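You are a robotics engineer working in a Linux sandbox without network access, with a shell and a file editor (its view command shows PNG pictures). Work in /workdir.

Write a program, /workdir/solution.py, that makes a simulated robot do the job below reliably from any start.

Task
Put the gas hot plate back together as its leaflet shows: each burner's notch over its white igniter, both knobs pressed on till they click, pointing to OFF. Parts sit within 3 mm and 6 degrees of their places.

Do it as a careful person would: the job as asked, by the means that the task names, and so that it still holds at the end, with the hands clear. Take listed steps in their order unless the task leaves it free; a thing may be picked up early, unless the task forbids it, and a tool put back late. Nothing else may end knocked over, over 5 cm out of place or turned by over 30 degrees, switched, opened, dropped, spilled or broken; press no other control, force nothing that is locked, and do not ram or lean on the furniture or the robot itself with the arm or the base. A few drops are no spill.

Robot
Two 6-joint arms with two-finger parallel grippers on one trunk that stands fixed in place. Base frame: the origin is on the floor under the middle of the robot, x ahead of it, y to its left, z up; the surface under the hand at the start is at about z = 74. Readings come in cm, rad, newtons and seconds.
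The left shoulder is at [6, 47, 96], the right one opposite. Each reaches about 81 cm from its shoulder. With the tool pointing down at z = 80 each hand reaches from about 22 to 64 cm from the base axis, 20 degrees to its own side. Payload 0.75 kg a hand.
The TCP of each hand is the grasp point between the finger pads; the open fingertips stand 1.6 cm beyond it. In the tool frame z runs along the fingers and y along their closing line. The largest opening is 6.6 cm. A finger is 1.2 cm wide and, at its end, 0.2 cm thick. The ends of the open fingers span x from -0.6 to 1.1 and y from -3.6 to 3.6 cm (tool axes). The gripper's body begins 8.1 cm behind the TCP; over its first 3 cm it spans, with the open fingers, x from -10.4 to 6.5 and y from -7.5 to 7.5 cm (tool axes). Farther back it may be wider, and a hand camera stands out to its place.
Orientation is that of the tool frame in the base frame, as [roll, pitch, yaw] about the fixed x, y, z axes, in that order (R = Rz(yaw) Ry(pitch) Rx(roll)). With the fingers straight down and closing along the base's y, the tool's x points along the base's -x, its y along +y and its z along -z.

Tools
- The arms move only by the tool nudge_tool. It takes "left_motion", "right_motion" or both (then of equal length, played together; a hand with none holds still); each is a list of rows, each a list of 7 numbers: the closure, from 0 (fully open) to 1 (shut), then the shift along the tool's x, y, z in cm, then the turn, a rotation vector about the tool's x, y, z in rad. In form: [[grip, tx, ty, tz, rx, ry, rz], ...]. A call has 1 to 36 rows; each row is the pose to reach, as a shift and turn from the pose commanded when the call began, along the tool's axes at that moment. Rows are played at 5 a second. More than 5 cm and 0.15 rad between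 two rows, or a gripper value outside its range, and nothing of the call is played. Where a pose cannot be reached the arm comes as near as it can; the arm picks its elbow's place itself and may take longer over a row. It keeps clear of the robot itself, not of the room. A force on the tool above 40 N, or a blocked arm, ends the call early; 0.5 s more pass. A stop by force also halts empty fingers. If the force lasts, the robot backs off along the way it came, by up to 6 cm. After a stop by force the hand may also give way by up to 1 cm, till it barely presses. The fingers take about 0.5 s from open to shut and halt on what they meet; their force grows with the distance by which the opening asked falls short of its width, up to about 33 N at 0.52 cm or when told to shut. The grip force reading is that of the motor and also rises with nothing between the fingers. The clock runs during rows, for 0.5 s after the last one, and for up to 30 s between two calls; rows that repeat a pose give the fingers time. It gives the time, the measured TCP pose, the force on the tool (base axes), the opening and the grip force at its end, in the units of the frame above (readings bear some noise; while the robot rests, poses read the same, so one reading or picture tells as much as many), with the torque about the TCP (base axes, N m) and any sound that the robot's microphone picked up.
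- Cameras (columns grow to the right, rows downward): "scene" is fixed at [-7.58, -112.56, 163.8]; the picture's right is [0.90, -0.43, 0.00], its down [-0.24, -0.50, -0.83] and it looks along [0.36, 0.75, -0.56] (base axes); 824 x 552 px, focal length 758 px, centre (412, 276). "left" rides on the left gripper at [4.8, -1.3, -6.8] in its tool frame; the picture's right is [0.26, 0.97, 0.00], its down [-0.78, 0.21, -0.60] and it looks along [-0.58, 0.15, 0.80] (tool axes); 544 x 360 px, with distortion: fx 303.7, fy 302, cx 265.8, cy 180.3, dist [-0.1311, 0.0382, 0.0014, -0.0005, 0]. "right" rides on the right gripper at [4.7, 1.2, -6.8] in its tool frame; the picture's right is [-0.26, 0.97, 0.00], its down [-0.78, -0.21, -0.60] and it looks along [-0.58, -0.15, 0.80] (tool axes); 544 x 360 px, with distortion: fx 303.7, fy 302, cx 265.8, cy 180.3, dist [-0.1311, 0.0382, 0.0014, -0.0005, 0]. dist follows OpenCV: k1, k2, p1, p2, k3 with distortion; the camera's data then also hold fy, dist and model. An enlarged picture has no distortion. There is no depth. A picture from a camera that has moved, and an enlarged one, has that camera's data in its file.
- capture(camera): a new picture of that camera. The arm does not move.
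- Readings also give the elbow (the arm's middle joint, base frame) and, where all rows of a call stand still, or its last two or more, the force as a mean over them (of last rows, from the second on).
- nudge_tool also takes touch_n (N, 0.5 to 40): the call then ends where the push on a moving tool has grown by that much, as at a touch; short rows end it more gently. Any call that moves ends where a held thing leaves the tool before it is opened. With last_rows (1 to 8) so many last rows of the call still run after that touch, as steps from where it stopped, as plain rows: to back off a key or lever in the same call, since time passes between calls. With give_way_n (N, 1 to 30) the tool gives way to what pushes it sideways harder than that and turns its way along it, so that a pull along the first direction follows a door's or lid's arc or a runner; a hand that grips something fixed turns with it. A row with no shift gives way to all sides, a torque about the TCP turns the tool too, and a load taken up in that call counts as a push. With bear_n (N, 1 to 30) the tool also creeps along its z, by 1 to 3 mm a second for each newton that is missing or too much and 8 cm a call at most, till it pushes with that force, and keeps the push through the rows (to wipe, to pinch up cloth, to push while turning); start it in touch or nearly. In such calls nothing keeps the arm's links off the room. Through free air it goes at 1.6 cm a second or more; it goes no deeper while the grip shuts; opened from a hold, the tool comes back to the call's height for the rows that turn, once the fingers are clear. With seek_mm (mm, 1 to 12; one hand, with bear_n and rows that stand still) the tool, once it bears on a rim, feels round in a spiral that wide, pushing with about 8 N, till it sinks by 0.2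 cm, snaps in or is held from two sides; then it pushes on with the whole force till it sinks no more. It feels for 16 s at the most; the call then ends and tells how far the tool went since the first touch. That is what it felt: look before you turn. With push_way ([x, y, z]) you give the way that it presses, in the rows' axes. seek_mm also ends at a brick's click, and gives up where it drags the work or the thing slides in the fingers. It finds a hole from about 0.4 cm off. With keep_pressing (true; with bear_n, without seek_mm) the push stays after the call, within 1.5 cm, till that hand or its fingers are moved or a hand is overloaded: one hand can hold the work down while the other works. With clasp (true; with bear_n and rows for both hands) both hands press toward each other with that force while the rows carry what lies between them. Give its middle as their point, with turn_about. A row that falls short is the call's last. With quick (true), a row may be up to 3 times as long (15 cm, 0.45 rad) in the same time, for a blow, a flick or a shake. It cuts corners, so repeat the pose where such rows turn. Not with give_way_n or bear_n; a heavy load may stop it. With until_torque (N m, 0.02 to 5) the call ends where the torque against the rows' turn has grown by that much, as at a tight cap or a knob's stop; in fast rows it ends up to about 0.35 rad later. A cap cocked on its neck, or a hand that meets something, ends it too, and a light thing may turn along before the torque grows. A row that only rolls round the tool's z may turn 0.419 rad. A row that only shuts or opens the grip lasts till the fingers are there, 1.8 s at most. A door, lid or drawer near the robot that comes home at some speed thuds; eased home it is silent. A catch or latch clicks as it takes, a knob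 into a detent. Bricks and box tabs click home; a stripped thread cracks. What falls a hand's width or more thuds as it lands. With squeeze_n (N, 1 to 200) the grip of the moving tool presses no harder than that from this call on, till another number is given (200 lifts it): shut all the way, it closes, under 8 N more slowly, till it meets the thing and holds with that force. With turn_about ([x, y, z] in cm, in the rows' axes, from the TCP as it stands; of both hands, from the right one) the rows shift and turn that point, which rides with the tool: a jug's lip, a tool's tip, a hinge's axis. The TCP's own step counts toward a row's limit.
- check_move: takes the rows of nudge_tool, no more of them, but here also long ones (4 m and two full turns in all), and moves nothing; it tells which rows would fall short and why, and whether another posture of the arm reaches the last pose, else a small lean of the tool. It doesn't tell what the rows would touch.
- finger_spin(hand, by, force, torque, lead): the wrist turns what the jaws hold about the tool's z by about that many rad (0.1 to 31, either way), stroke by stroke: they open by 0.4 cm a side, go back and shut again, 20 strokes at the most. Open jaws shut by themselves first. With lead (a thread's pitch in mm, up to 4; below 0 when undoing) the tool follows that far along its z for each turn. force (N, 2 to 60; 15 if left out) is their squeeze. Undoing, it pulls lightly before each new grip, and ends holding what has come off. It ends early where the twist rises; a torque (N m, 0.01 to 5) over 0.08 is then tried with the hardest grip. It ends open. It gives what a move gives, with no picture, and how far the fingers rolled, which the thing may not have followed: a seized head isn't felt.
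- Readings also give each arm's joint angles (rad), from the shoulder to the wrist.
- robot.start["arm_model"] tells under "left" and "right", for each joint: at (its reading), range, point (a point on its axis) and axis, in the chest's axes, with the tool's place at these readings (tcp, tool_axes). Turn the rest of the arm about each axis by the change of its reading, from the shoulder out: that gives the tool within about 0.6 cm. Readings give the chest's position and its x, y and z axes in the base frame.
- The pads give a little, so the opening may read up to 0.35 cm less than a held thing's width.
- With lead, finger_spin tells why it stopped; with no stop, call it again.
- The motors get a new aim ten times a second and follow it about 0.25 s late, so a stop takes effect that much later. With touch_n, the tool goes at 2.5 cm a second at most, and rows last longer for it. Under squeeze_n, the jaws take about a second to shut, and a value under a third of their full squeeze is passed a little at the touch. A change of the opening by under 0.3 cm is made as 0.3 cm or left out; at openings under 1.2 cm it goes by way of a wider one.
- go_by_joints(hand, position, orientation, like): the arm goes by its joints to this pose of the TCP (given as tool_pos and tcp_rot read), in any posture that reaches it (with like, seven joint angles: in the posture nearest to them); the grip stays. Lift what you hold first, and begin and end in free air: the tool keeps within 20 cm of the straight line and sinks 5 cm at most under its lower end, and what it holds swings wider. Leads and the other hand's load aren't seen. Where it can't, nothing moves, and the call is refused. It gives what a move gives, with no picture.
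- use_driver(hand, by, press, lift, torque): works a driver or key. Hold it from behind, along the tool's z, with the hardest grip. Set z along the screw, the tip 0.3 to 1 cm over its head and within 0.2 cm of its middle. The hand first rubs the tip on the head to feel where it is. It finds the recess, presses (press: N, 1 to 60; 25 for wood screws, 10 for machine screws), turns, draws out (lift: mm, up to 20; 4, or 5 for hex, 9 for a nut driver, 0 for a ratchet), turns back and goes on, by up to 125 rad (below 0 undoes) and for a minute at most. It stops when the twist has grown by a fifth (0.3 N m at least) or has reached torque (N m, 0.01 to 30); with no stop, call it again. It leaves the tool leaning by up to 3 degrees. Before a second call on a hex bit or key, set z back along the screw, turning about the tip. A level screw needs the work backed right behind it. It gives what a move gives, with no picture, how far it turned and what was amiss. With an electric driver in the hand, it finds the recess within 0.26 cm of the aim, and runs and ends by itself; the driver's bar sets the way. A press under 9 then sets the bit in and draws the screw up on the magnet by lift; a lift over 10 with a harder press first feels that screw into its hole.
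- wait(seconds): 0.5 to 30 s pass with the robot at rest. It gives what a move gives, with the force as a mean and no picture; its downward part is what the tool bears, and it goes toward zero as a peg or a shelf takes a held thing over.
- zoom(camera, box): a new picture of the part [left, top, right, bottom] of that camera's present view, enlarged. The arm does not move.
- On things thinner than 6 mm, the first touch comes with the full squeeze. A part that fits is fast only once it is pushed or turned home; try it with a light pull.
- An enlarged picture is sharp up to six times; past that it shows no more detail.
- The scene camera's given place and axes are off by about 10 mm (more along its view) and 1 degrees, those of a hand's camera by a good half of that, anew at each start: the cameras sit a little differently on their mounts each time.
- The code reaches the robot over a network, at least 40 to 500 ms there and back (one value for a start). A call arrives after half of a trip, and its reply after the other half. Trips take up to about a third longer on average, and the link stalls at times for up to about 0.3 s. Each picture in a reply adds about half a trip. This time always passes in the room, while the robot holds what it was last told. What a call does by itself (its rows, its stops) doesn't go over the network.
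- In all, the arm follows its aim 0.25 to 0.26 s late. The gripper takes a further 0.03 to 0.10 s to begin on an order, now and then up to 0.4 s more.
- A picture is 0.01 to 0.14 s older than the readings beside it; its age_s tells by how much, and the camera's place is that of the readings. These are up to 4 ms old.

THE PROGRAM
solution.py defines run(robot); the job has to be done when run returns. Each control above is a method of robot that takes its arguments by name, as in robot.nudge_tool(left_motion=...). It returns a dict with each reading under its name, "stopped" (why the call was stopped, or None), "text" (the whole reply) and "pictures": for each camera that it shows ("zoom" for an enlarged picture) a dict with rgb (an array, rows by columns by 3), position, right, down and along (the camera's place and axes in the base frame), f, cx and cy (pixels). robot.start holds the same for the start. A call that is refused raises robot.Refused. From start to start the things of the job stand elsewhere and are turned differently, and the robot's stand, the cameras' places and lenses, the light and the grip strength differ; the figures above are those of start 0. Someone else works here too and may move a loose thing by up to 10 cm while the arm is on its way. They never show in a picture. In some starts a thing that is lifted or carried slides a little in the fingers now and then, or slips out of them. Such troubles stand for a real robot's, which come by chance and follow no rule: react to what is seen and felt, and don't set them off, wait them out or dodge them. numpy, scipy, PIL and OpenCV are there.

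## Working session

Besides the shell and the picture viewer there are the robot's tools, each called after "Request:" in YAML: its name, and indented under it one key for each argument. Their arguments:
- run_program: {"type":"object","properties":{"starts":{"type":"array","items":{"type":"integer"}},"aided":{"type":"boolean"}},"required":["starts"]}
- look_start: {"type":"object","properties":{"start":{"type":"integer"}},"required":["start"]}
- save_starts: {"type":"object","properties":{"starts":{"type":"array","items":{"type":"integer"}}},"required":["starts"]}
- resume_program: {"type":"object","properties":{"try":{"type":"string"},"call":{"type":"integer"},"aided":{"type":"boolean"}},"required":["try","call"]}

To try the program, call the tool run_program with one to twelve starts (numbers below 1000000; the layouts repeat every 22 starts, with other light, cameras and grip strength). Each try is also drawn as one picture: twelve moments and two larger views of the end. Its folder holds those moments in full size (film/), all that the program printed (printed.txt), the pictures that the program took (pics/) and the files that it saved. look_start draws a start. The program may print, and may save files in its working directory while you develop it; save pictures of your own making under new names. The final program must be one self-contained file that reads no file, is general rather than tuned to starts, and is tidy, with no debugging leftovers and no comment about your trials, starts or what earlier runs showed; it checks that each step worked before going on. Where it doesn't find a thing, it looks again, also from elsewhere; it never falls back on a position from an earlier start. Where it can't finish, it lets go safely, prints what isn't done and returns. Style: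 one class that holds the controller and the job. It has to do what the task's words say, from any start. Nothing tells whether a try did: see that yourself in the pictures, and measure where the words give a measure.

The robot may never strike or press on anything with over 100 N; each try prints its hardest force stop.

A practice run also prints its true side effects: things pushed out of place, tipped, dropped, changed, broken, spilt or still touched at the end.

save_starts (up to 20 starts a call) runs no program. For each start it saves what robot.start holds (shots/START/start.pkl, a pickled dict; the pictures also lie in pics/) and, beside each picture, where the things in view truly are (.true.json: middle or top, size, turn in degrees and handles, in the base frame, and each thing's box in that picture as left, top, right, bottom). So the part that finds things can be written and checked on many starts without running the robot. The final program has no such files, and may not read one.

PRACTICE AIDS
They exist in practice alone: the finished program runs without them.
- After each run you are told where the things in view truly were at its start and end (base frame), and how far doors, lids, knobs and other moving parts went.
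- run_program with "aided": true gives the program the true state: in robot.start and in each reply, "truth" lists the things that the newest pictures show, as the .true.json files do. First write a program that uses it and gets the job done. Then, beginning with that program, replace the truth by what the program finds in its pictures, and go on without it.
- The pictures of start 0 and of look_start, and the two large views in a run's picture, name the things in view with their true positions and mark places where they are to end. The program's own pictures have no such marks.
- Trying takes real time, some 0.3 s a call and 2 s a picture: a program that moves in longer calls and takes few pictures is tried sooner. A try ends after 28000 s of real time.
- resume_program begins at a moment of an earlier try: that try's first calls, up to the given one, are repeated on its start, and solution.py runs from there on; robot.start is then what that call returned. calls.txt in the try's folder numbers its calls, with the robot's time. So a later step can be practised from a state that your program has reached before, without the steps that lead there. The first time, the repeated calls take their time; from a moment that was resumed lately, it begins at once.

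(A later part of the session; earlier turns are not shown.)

View /workdir/v/a.png

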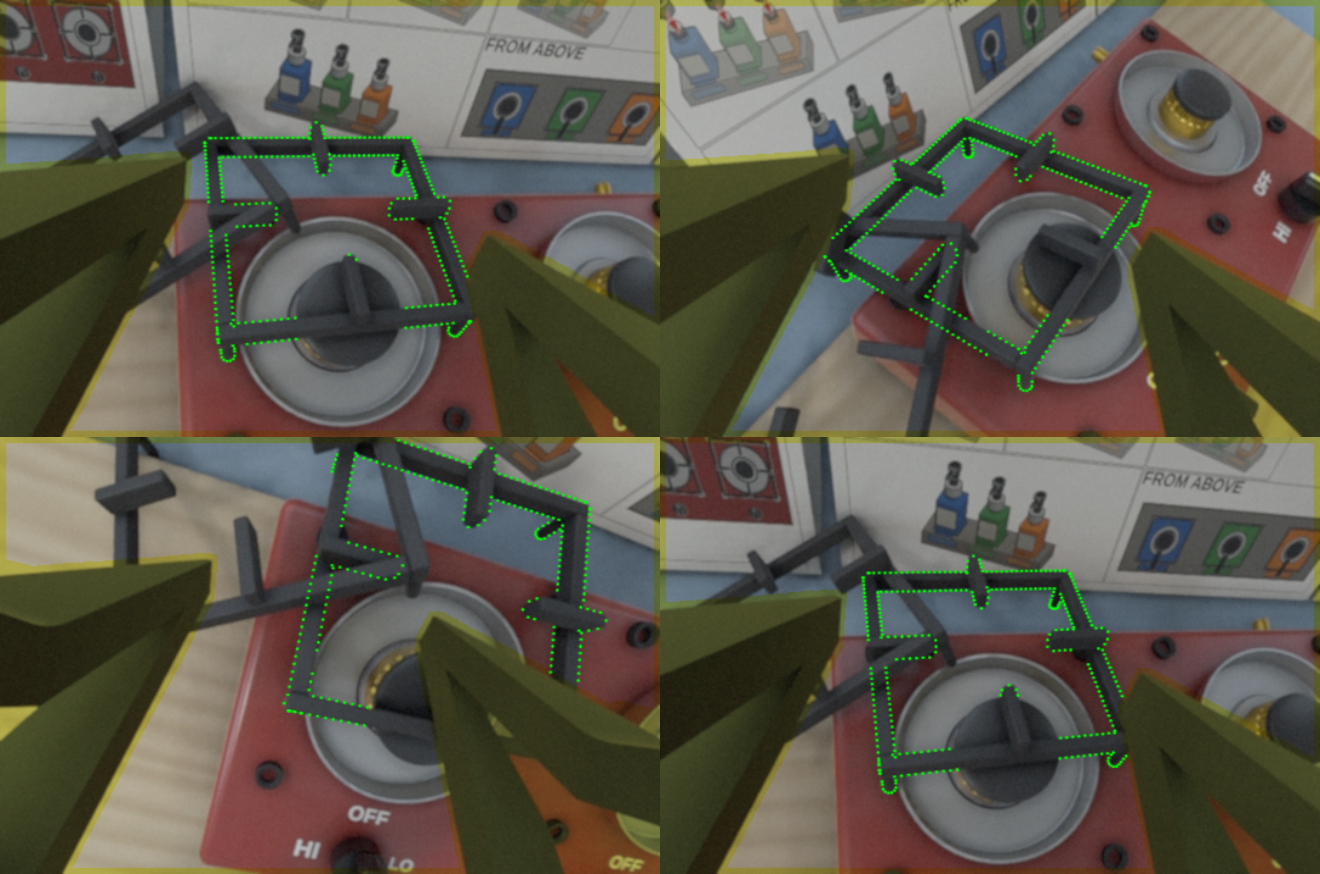

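```bash
cd /workdir; wc -l src/*.py; cat src/*.py > solution.py; cat ed.py; cat tr.sh; cat lg.sh; cat mkres.py
```

```text
  175 src/a_geometry.py
  224 src/b_shapes.py
  234 src/c_vision.py
  166 src/d_maps.py
  985 src/e_job.py
 1784 total
def sub(path, old, new, count=1):
    s = open(path).read()
    assert s.count(old) >= 1, (path, old)
    if count == 1: assert s.count(old) == 1, (path, old, s.count(old))
    open(path, 'w').write(s.replace(old, new))
def cut(path, start, end, new):
    s = open(path).read()
    a = s.index(start); b = s.index(end, a) if end else len(s)
    open(path, 'w').write(s[:a] + new + s[b:])
A, B, C, D, E = 'src/a_geometry.py', 'src/b_shapes.py', 'src/c_vision.py', 'src/d_maps.py', 'src/e_job.py'
#!/bin/bash
for d in "$@"; do echo -n "$(basename $d): "; grep -E "^==|TROUBLE|SURVEY|NOT IN|not seated|STOP|FOLLOW" $d/log.txt 2>/dev/null | awk '/^==/{n++; next} /SURVEY/{printf "S%d ", n; next} /STOP/{printf "!%d ", n; next} /NOT IN/{printf "N%d ", n; next} /not seated/{printf "r%d ", n; next} {sub(/ *TROUBLE /,""); sub(/the /,""); printf "[%d %s] ", n, substr($0,1,40)}'; echo; done | cut -c1-600
#!/bin/bash
# lg.sh run step [exclude] [lines]: compact log of the n-th step (1-based)
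awk -v s=$2 '/^==/{n++} n==s' runs/$1/log.txt | grep -v "${3:-plate view}" | sed 's/ err \[.*//; s/; the commanded pose is now the measured one//; s/(the readings are from after the stop)//; s/the force on the tool passed its limit at//; s/\[ */[/g' | awk '{$1=$1};1' | cut -c1-130 | sed -n "${4:-1,400}p" | paste -sd'|'
"""mkres.py run_dir step [extra.py] -> solution.py that resumes at that step (practice only)"""
exec(open('harness.py').read())
exec(open('lib.py').read().split('from mont import mont')[1])
import os
run,step=sys.argv[1],int(sys.argv[2])
lines=open(run+'/log.txt').read().split('\n')
heads=[i for i,l in enumerate(lines) if l.startswith('==')]
t=float(lines[heads[step]].split()[-1])
call=[int(l.split()[0]) for l in open(run+'/calls.txt') if l.strip() and float(l.split()[1])<=t+0.01][-1]
num=lambda s:[np.array(x.split(),float) for x in re.findall(r'\[([-\d. e]+)\]',s)]
i=max(i for i,l in enumerate(lines) if l.startswith('calibrated'))
plate=shift(*num(lines[i])[0])@turn(Z,float(lines[i].split(']')[1].split()[0])*DEG)
cal=[num(lines[i+k]) for k in (1,2)]
mounts={}
for f in sorted(glob.glob(run+'/fit*.pkl')):
    for v in pickle.load(open(f,'rb'))['views']: mounts[int(v['mount'][1,3]>0)]=v['mount']
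    if len(mounts)==2: break
d=load_survey(run+'/survey1.pkl'); board=find_board(d.views,d.plate)
parts=[]
for l in lines[:heads[step]]:
    m=re.match(r'\s+found (.*) \d\.\d\d \[(.*)\] tilt (\S+) yaw (\S+)',l)
    if m:
        if sum(p[0]==m[1] for p in parts)>=sum(k.name==m[1] for k,_ in STEPS): continue
        parts.append((m[1],(shift(*map(float,m[2].split()))@turn(Z,float(m[4])*DEG)).tolist()))
code=f'''

def run(robot):
    np.set_printoptions(precision=3, suppress=True, linewidth=170)
    job = HotPlateJob(robot)
    kinds = {{k.name: k for k in KINDS}}
    def calibrate():
        job.plate, job.board = np.array({plate.tolist()}), np.array({board.tolist()})
        for arm, (o, b), m in zip(job.arms, {[[c.tolist() for c in a] for a in cal]}, {[mounts[0].tolist(),mounts[1].tolist()]}):
            arm.offsets, arm.base, arm.mount = np.array(o) * DEG, np.array(b), np.array(m)
            job.look(arm)
        job.parts = [Record(kind=kinds[n], pose=np.array(p), clicked=False) for n, p in {parts}]
        for seat in job.seats[:{step if step<=6 else min(max(step-4,6),10)}]:
            free = [p for p in job.parts if p.kind is seat.kind and all(o.part is not p for o in job.seats)]
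            if not free:
                free = [Record(kind=seat.kind, pose=np.eye(4), clicked=False)]; job.parts += free
            seat.part = min(free, key=lambda p: norm((p.pose - job.plate @ seat.pose)[:3, 3]))
            seat.part.pose, seat.done, seat.part.clicked = job.plate @ seat.pose, True, seat.kind is KNOB
    calibrate()
    job.calibrate = job.take_stock = lambda: None
    install = job.install
    skips = [1] * {step}
    job.install = lambda seat: bool(skips and skips.pop()) or install(seat)
'''
code+=open(sys.argv[3]).read() if len(sys.argv)>3 else ''
code+='    job.run()\n'
open('solution.py','w').write(''.join(open(f).read() for f in sorted(glob.glob('src/[a-e]_*.py')))+code)
print('resume',os.path.basename(run),'call',call)
```

```bash
cd /workdir; cat src/a_geometry.py src/b_shapes.py
```

```text
"""Puts the gas hot plate together: knobs, drip pans, burners, caps and grates.

Lengths are in cm and angles in rad; poses are 4 x 4 matrices. Things are measured by fitting
the outlines of simple solid models to the pictures of the hand cameras.
"""
import pickle, sys #DBG
import re
from contextlib import suppress
from itertools import product
from types import SimpleNamespace as Record

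import cv2
import numpy as np
from numpy.linalg import inv, norm
from scipy.ndimage import gaussian_filter1d, maximum_filter1d
from scipy.optimize import least_squares
from scipy.spatial.transform import Rotation

X, Y, Z = range(3)
DEG = np.pi / 180
UP = np.array([0.0, 0.0, 1.0])


# ---------------------------------------------------------------- poses

def turn(axis, angle):
    """Rotation(s) about a coordinate axis."""
    angle = np.asarray(angle, float)
    i, j = (axis + 1) % 3, (axis + 2) % 3
    pose = np.zeros(angle.shape + (4, 4))
    pose[..., axis, axis] = pose[..., 3, 3] = 1
    pose[..., i, i] = pose[..., j, j] = np.cos(angle)
    pose[..., j, i], pose[..., i, j] = np.sin(angle), -np.sin(angle)
    return pose


def shift(x, y, z):
    """Translation(s)."""
    offset = np.stack(np.broadcast_arrays(x, y, z), -1)
    pose = np.tile(np.eye(4), offset.shape[:-1] + (1, 1))
    pose[..., :3, 3] = offset
    return pose


def from_vector(vector):
    """Pose from a translation followed by a rotation vector."""
    pose = shift(*vector[:3])
    pose[:3, :3] = Rotation.from_rotvec(vector[3:]).as_matrix()
    return pose


def to_vector(pose):
    return np.concatenate([pose[..., :3, 3], Rotation.from_matrix(pose[..., :3, :3]).as_rotvec()], -1)


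def apply(pose, points):
    return points @ np.swapaxes(pose[..., :3, :3], -1, -2) + pose[..., None, :3, 3]


def unit(vectors):
    return vectors / (norm(vectors, axis=-1, keepdims=True) + 1e-12)


def tilt_of(pose):
    return np.arccos(np.clip(pose[2, 2], -1, 1))


def yaw_of(pose):
    return np.arctan2(pose[1, 0] - pose[0, 1], pose[0, 0] + pose[1, 1])


def laid_level(pose):
    """A nearly level pose made quite level, whichever way up it is."""
    level = from_vector([0, 0, 0, *np.cross(pose[:3, Z], UP * np.sign(pose[Z, Z]))]) @ pose
    level[:3, 3] = pose[:3, 3]
    return level


def grid(*axes):
    """All combinations of the given values, as one flat array for each axis."""
    return [a.ravel() for a in np.meshgrid(*axes, indexing="ij")]


def ring(radius, z, count):
    angle = (np.arange(count) + 0.5) * 2 * np.pi / count
    return np.c_[radius * np.cos(angle), radius * np.sin(angle), np.full(count, z)]


# ---------------------------------------------------------------- the robot's build

LEFT, RIGHT = -1, 1
UPPER_ARM, ELBOW_SET, FOREARM, HAND = np.hypot(30, 6), np.arctan2(6, 30), 30.0, 20.0
JOINT_LOW = np.array([-3.054, -1.815, ELBOW_SET, -3.054, 0.0, -3.054])
JOINT_HIGH = np.array([3.054, 1.221, 2.6, 3.054, 2.199, 3.054])
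FULL_OPENING = 6.59
PAD_X, TIP_Z = 0.4, 1.6
SAG, FRICTION = DEG * np.array([[0, 1.6, 0.7, 0, -0.3, 0], [0.15, 1.2, 0.35, 0.2, 0.1, 0.2]])
HEAVY_SAG = DEG * np.array([0, 0.9, 0.2, 0, 0, 0])
LIFTING_LEVER = 45.6
PLATFORM_X, PLATFORM_Z = 19.0, 85.5
MOUNT = {LEFT: from_vector([4.77, -1.27, -6.83, -0.544, -0.419, 1.265]),
         RIGHT: from_vector([4.77, 1.27, -6.83, -0.449, -0.582, 1.760])}


def shoulder(side):
    return np.array([6.0, -47.0 * side, 96.0])


def forward(side, joints):
    """Tool pose(s) for the six joint angles."""
    waist, lift, elbow, roll, pitch, spin = np.moveaxis(joints, -1, 0)
    return (shift(*shoulder(side)) @ turn(Z, side * waist) @ turn(Y, lift) @ shift(6, 0, 30)
            @ turn(Y, elbow) @ shift(0, 0, FOREARM)
            @ turn(Z, side * roll) @ turn(Y, pitch) @ turn(Z, side * spin) @ shift(0, 0, HAND))


def inverse(side, pose):
    """Joint angles for tool pose(s); out of reach, the elbow comes out straight."""
    wrist = pose[..., :3, 3] - HAND * pose[..., :3, 2] - shoulder(side)
    span = np.clip(norm(wrist, axis=-1), 5, UPPER_ARM + FOREARM - 1e-9)
    bend = np.pi - np.arccos((UPPER_ARM ** 2 + FOREARM ** 2 - span ** 2) / (2 * UPPER_ARM * FOREARM))
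    waist = np.arctan2(wrist[..., 1], wrist[..., 0])
    lift = (np.arctan2(norm(wrist[..., :2], axis=-1), wrist[..., 2]) - ELBOW_SET
            - np.arctan2(FOREARM * np.sin(bend), UPPER_ARM + FOREARM * np.cos(bend)))
    rest = turn(Y, -(lift + bend + ELBOW_SET)) @ turn(Z, -waist) @ pose
    return np.stack([side * waist, lift, bend + ELBOW_SET,
                     side * np.arctan2(rest[..., 1, 2], rest[..., 0, 2]),
                     np.arccos(np.clip(rest[..., 2, 2], -1, 1)),
                     side * np.arctan2(rest[..., 2, 1], -rest[..., 2, 0])], -1)


def strain(joints):
    """Cost of a posture: it grows near the joints' limits and is infinite too close to them."""
    room = np.minimum(joints - JOINT_LOW, JOINT_HIGH - joints) - [0.1, 0.06, 0.35, 0.1, 0.25, 0.07]
    cost = (np.exp(-np.abs(room) / [0.1, 0.1, 0.22, 0.1, 0.15, 0.06]) * [1, 2, 5, 1, 2, 1]).sum(-1)
    return np.where((room > 0).all(-1), cost, np.inf)


def too_far_to_lift(joints):
    """Whether the arm's weight lies so far out that the shoulder can hold a heavy part but not raise it."""
    _, lift, elbow, roll, pitch, _ = np.moveaxis(joints, -1, 0)
    upper_arm, forearm = np.sin(lift + ELBOW_SET), np.sin(lift + elbow)
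    hand = forearm * np.cos(pitch) + np.cos(lift + elbow) * np.cos(roll) * np.sin(pitch)
    return UPPER_ARM * upper_arm + 0.62 * FOREARM * forearm + 0.29 * HAND * hand > LIFTING_LEVER


def hand_pose(heading, lean):
    """Fingers down and leaning toward the heading, which is also the camera's side."""
    return turn(Z, heading) @ turn(Y, -np.asarray(lean)) @ turn(X, np.pi)


def finger_points(opening, sign, lengths):
    """Points on the four long edges of a finger, at these lengths behind its tip."""
    return np.array([[x + widening * back, sign * (opening / 2 + y + slope * back), 1.44 - back]
                     for back in lengths
                     for x, widening in ((0.913, 0.198), (-0.084, -0.353))
                     for y, slope in ((0.0, 0.096), (0.163, 0.442))])


def hand_hull(side, opening):
    """Points on the hand (tool frame) and the room to keep under each."""
    tips = [finger_points(opening, sign, [1.44 - TIP_Z, 0.7]) for sign in (1, -1)]
    body = [finger_points(opening, sign, [1.6, 2.6, 3.6, 4.6]) for sign in (1, -1)]
    body += [np.c_[tuple(grid(*block))] for block in (
        ([-2.5, 0, 2.6], np.outer([1, -1], opening / 2 + np.array([1, 2.5, 4])), [-3.5, -6]),
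        ([-2.5, 2.5], np.linspace(-7.5, 7.5, 7), [-8.1, -11]),
        ([-3, 3], [-3, 3], [-15, -20]),
        ([3.5, 6.5], 1.3 * side + np.array([-2, 0, 2]), [-5.8, -9]),
        ([-5, -7.5], [-2.3, 0, 2.3], [-8.1]),
        ([-10.4], [-2.3, 0, 2.3], [-9.4]),
        ([-11.2], [-2.3, 0, 2.3], [-11.7]))]
    tips, body = np.vstack(tips), np.vstack(body)
    return np.vstack([tips, body]), np.r_[np.full(len(tips), 0.05), np.full(len(body), 0.6)]


# ---------------------------------------------------------------- solid models

GROUND, RED, BLACK, STEEL, BRASS, WHITE, MIRROR, HOLE, WOOD = range(9)


def contrast_table():
    """For two materials, the mix of red, green and blue in which the first is the brighter."""
    table = np.zeros((9, 9, 3))
    for first, second, mix in (
            (RED, GROUND, (0.8, -1.3, 0)), (RED, BLACK, (1, -0.4, 0)), (RED, STEEL, (0.6, -0.7, -0.5)),
            (RED, WHITE, (0, -0.5, -0.5)), (RED, BRASS, (0.5, -1.5, 1)),
            (BLACK, GROUND, (-0.4, -0.4, -0.2)), (BLACK, STEEL, (-0.4, -0.4, -0.2)),
            (BLACK, BRASS, (-0.8, -0.4, 0)), (BLACK, WHITE, (-0.3, -0.3, -0.3)),
            (BRASS, GROUND, (0.3, 0.3, -1.3)), (BRASS, HOLE, (0.5, 0.3, -1.3)), (BRASS, STEEL, (0.5, 0.2, -1)),
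            (STEEL, GROUND, (-1, 0, 1.4)), (STEEL, MIRROR, (-1, 0, 1.4))):
        table[first, second], table[second, first] = mix, np.negative(mix)
    return table


CONTRAST = contrast_table()


def tube(inner, outer, low, high, material, at=(0, 0), wall=None, rounding=0.0):
    return (*at, inner, outer - rounding, low + rounding, high - rounding,
            material, material if wall is None else wall, rounding)


def block(xs, ys, zs, material, rounding=0.0):
    limits = np.sort([xs, ys, zs]) + [rounding, -rounding]
    return (*limits.ravel(), material, rounding)


def solid(tubes=(), blocks=(), step=0.2, roughness=0.0):
    """A model of upright tubes and blocks, with points along its edges.

    Rounded pieces are kept as their sharp cores; the hull has them at full size.
    """
    tubes, blocks = np.reshape(tubes, (-1, 9)), np.reshape(blocks, (-1, 8))
    edges = []
    for x, y, inner, outer, low, high, _, _, rounding in tubes:
        for radius, z in zip(*grid([r for r in (inner, outer) if r], [low, high] if high - low > 0.05 else [high])):
            points = ring(radius, z, int(np.clip(6.3 * radius / step, 12, 110)))
            edges.append(np.c_[points + [x, y, 0], unit(np.cross([0, 0, 1], points)), np.full(len(points), rounding)])
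    for *limits, _, rounding in blocks:
        limits = np.reshape(limits, (3, 2))
        flat = limits[Z, 1] - limits[Z, 0] < 0.05
        for axis in (X, Y) if flat else (X, Y, Z):
            values = [limits[X], limits[Y], limits[Z, 1:] if flat else limits[Z]]
            count = int(np.clip((limits[axis, 1] - limits[axis, 0]) / step, 1, 40))
            values[axis] = np.linspace(*limits[axis], 2 * count + 1)[1::2]
            points = np.c_[tuple(grid(*values))]
            edges.append(np.c_[points, np.tile([*np.eye(3)[axis], rounding], (len(points), 1))])
    hull = Record(tubes=tubes + tubes[:, -1:] * [0, 0, 0, 1, -1, 1, 0, 0, 0],
                  blocks=blocks + blocks[:, -1:] * [-1, 1, -1, 1, -1, 1, 0, 0])
    return Record(tubes=tubes, blocks=blocks, hull=hull, edges=np.vstack(edges), roughness=roughness)


def cast(shape, eye, rays):
    """How far along each ray from the eye the shape is met, and its material there."""
    rays = np.where(np.abs(rays) < 1e-9, 1e-9, rays)
    dx, dy, dz = rays.T[..., None]
    x, y, inner, outer, low, high, material, wall, _ = shape.tubes.T
    x, y, flat = x - eye[X], y - eye[Y], dx * dx + dy * dy
    middle, aside = (dx * x + dy * y) / flat, (dx * y - dy * x) ** 2 / flat
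    outside, bore = (np.sqrt(np.maximum(r * r - aside, 0) / flat) for r in (outer, inner))
    first, last = np.sort([(low - eye[Z]) / dz, (high - eye[Z]) / dz], axis=0)
    near = np.maximum(first, middle - outside)
    materials = np.where(near > first, wall, material)
    in_bore = np.abs(near - middle) < bore
    near, materials = np.where(in_bore, middle + bore, near), np.where(in_bore, material, materials)
    depths = np.where((near < np.minimum(last, middle + outside)) & (near > 0), near, np.inf)

    near, far = 0, np.inf
    for axis in (X, Y, Z):
        a, b = (shape.blocks[:, 2 * axis + k] - eye[axis] for k in (0, 1))
        a, b = a / rays[:, axis, None], b / rays[:, axis, None]
        near, far = np.maximum(near, np.minimum(a, b)), np.minimum(far, np.maximum(a, b))
    depths = np.hstack([depths, np.where(near < far, near, np.inf)])
    materials = np.hstack([materials, np.broadcast_to(shape.blocks[:, 6], near.shape)])
    nearest = np.arange(len(rays)), depths.argmin(1)
    return depths[nearest], np.where(np.isfinite(depths[nearest]), materials[nearest], GROUND).astype(int)


# The plate's frame lies in the middle of its top, x from the knobs toward the burners.
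PLATE_HEIGHT = 5.6
BURNER_X, KNOB_X, SEAT_Y, FOOT = 2.8, -8.3, 9.5, 6.6
LETTER_STROKES = (
    (-0.50, 0.60, 3.57, 3.85), (-0.50, 0.60, 2.88, 3.16), (-0.06, 0.19, 2.98, 3.72), (-0.50, 0.60, 2.45, 2.73),
    (-0.38, 0.48, -2.57, -2.33), (-0.38, -0.17, -2.99, -2.38),
    (2.56, 3.48, 0.01, 0.25), (3.28, 3.48, -0.46, 0.12), (2.88, 3.09, -0.44, 0.12),
    (2.56, 3.48, -0.78, -0.54), (3.28, 3.48, -1.25, -0.68), (2.88, 3.09, -1.23, -0.68))


def plate_shape():
    tubes, blocks = [], [block((-10.97, 10.97), (-18.97, 18.97), (-4.5, 0), RED, 0.91)]
    for y, peg, igniter in ((SEAT_Y, 1.0, 2.35), (-SEAT_Y, 0.71, 1.75)):
        tubes += [tube(0, 0.79, 0, 0.445, BLACK, (BURNER_X + i, y + j))
                  for i in (FOOT, -FOOT) for j in (FOOT, -FOOT)]
        tubes += [tube(0, 2.865, 0.29, 0.59, STEEL, (BURNER_X, y)),
                  tube(0, 2.95, 0, 0.25, STEEL, (BURNER_X, y)),
                  tube(0, peg, 0.3, 1.55, BRASS, (BURNER_X, y), rounding=0.2),
                  tube(0, 0.2, 0.4, 2.1, WHITE, (BURNER_X - igniter, y), rounding=0.08),
                  tube(0, 0.7, 0.03, 0.05, STEEL, (KNOB_X, y)),
                  tube(0, 0.28, 0, 1.2, BRASS, (KNOB_X, y), rounding=0.08),
                  tube(0.25, 0.485, 0, 0.02, WHITE, (KNOB_X + 3.02, y + 0.815)),
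                  tube(0.23, 0.455, 0, 0.02, WHITE, (KNOB_X + 0.05, y - 3.465))]
        blocks += [block((KNOB_X + x0, KNOB_X + x1), (y + y0, y + y1), (0, 0.02), WHITE)
                   for x0, x1, y0, y1 in LETTER_STROKES]
    return solid(tubes, blocks, 0.25)


PLATE = plate_shape()
PLATE_BODY = solid(blocks=[block((-11, 11), (-19, 19), (-4.5, 0), RED)], step=10)

TABLE_Z, BOARD_THICKNESS, TABLE_BEFORE_BOARD = 74.0, 1.2, 2.5
BOARD_HALF = np.array([17.5, 44.0])
BOARD = solid(blocks=[block(*np.outer(BOARD_HALF, [-1, 1]), (-BOARD_THICKNESS, 0), WOOD)], step=10)


# A part's frame lies in the middle of its underside, x toward a knob's mark or a burner's notch.
def grip(holds, depth, width, opening, cost=0.0, most_lean=46, seats=True, flat=False):
    """Tool poses at every lean for holds whose y is the closing line; the fingertips go so deep below them.

    Its play is how far the part may lie off the planned pose; flat faces can only turn about the closing line.
    """
    index, lean = grid(np.arange(len(holds)), DEG * np.arange(-20, most_lean + 1, 3))
    beyond = (depth - 0.55 * np.abs(np.sin(lean))) / np.cos(lean)
    hands = holds[index] @ hand_pose(0, lean) @ shift(-PAD_X, 0, beyond - TIP_Z)
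    costs = np.broadcast_to(cost, len(holds))[index] + ((lean - 10 * DEG) / (28 * DEG)) ** 2
    return Record(hands=hands, costs=costs, width=width, opening=min(opening, FULL_OPENING),
                  low=holds[0, Z, 3] - depth, seats=seats,
                  play=np.array([0.2, 0.04, 0.2, 0.005 if flat else 0.02, 0.025, 0.005 if flat else 0.06]))


def part_kind(name, shape, radius, height, turns, material, seat, entry, grips, tips=(0,), waist=None, step=None):
    """A kind of part.

    turns is its symmetry, entry the depth of its seat and tips how far it may go in tipped. A small
    round part has a waist, the height of its widest belt, and may have a step that rings one of its faces.
    """
    return Record(**locals())


AROUND = DEG * np.arange(0, 360, 5)
FALLEN = 50 * DEG


def grip_across(kind, pose):
    """The grip on the waist of a part that has fallen over; the farther upright it can turn it, the cheaper."""
    holds = shift(0, 0, kind.waist) @ turn(Z, AROUND)
    ups = (pose @ holds)[:, Z, :3]
    holds = (holds @ turn(Y, np.arctan2(ups[:, X], ups[:, Z])))[np.abs(ups[:, Y]) < 0.06]
    across = grip(holds, min(kind.height - kind.waist - 0.08, 0.8), 2 * kind.radius, 2 * kind.radius + 1.6, seats=False)
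    lean_when_upright = np.arctan2(across.hands[:, Z, X], -across.hands[:, Z, Z])
    across.costs += 15 * np.maximum(np.abs(lean_when_upright + 16 * DEG) - 59 * DEG, 0)
    across.low = -kind.radius * np.sin(tilt_of(pose))
    return across


def knob_kind():
    shape = solid([tube(0, 1.7, 0, 1.2, BLACK)],
                  [block((-1.65, 1.65), (-0.6, 0.6), (1.2, 2.7), BLACK, 0.3),
                   block((0.29, 1.47), (-0.14, 0.14), (2.69, 2.71), WHITE)], 0.12)
    by_ridge = grip(shift(0, 0, 2.1) @ turn(Z, [0, np.pi]), 0.7, 1.2, 3.0, most_lean=49, flat=True)
    by_skirt = grip(shift(0, 0, 0.9) @ turn(Z, AROUND[::2]), 0.7, 3.4, 5.0, 2.0, seats=False)
    return part_kind("knob", shape, radius=1.7, height=2.7, turns=1, material=BLACK,
                     seat=shift(KNOB_X, 0, 0.15), entry=1.1, grips=[by_ridge, by_skirt], waist=0.6)


def pan_kind():
    shape = solid([tube(5.85, 6.03, 0.2, 1.43, STEEL, wall=MIRROR), tube(3.12, 5.9, 0.1, 0.2, STEEL, wall=MIRROR)],
                  roughness=0.03)
    around, sign = grid(AROUND[::2], [1, -1])
    wall = turn(Z, around) @ shift(5.76, 0, 1.0) @ turn(Y, 14 * DEG) @ turn(Z, sign * np.pi / 2)
    return part_kind("drip pan", shape, radius=6.0, height=1.5, turns=36, material=STEEL,
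                     seat=shift(BURNER_X, 0, 0), entry=2.1, grips=[grip(wall, 0.6, 0.2, 1.6)])


def burner_kind(name, radius, bore):
    shape = solid([tube(0, radius, 0.06, 1.25, BRASS), tube(0, bore, 1.25, 1.26, HOLE),
                   tube(radius - 0.95, radius - 0.07, 1.25, 1.98, BRASS)],
                  [block((radius - 0.79, radius + 0.1), (-0.37, 0.37), (1.98, 1.99), HOLE)], 0.1, 0.05)
    beside_notch = shift(0, 0, 1.3) @ turn(Z, AROUND[np.abs(np.cos(AROUND)) > np.sin(1.15 / radius)])
    return part_kind(name, shape, radius, height=2.0, turns=1, material=BRASS,
                     seat=shift(BURNER_X, 0, 0.6) @ turn(Z, np.pi), entry=1.5, tips=[0, 3 * DEG, 6 * DEG],
                     grips=[grip(beside_notch, 0.8, 2 * radius, 2 * radius + 1.6)],
                     waist=1.0, step=Record(radius=radius - 0.95, z=1.98, on_top=True))


def cap_kind(name, radius):
    shape = solid([tube(0, radius, 0.5, 1.02, BLACK, rounding=0.08), tube(0, radius - 1.2, 0, 0.5, BLACK)], step=0.15)
    return part_kind(name, shape, radius, height=1.2, turns=24, material=BLACK,
                     seat=shift(BURNER_X, 0, 2.0), entry=0.5, tips=[0, 3 * DEG, 6 * DEG],
                     grips=[grip(shift(0, 0, 0.8) @ turn(Z, AROUND[::2]), 0.6, 2 * radius, 2 * radius + 1.6)],
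                     waist=0.76, step=Record(radius=radius - 1.2, z=1.4, on_top=False))


def grate_kind():
    tubes = [tube(0, 0.35, 0, 2.1, BLACK, (i, j), rounding=0.15) for i in (FOOT, -FOOT) for j in (FOOT, -FOOT)]
    blocks = []
    for sign in (1, -1):
        for across, along, zs in (((6.2, 7), (-7, 7), (1.97, 2.97)), ((3.4, 7), (-0.35, 0.35), (2.97, 4.17))):
            across = sign * np.array(across)
            blocks += [block(across, along, zs, BLACK, 0.15), block(along, across, zs, BLACK, 0.15)]
    quarter, back = grid(np.arange(4) * np.pi / 2, [0, np.pi])
    by_spoke = grip(turn(Z, quarter) @ shift(0, 5.2, 4.1) @ turn(Z, back), 0.85, 3.6, 5.2, most_lean=55)
    quarter, along, back = grid(np.arange(4) * np.pi / 2, [-3.8, 3.8], [0, np.pi])
    by_frame = grip(turn(Z, quarter) @ shift(along, FOOT, 2.6) @ turn(Z, back), 0.95, 0.8, 2.4, 25.0)
    return part_kind("grate", solid(tubes, blocks, 0.35), radius=9.9, height=4.2, turns=4, material=BLACK,
                     seat=shift(BURNER_X, 0, 0), entry=0.8, grips=[by_spoke, by_frame])


KNOB, PAN, GRATE = knob_kind(), pan_kind(), grate_kind()
LARGE_BURNER, SMALL_BURNER = burner_kind("large burner", 2.8, 1.125), burner_kind("small burner", 2.2, 0.83)
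LARGE_CAP, SMALL_CAP = cap_kind("large cap", 2.9), cap_kind("small cap", 2.3)

KINDS = (GRATE, PAN, LARGE_BURNER, SMALL_BURNER, LARGE_CAP, SMALL_CAP, KNOB)

# The leaflet's steps in their order, each with the y of its seat on the plate.
STEPS = ((KNOB, SEAT_Y), (KNOB, -SEAT_Y), (PAN, SEAT_Y), (PAN, -SEAT_Y),
         (LARGE_BURNER, SEAT_Y), (SMALL_BURNER, -SEAT_Y), (LARGE_CAP, SEAT_Y), (SMALL_CAP, -SEAT_Y),
         (GRATE, SEAT_Y), (GRATE, -SEAT_Y))
```

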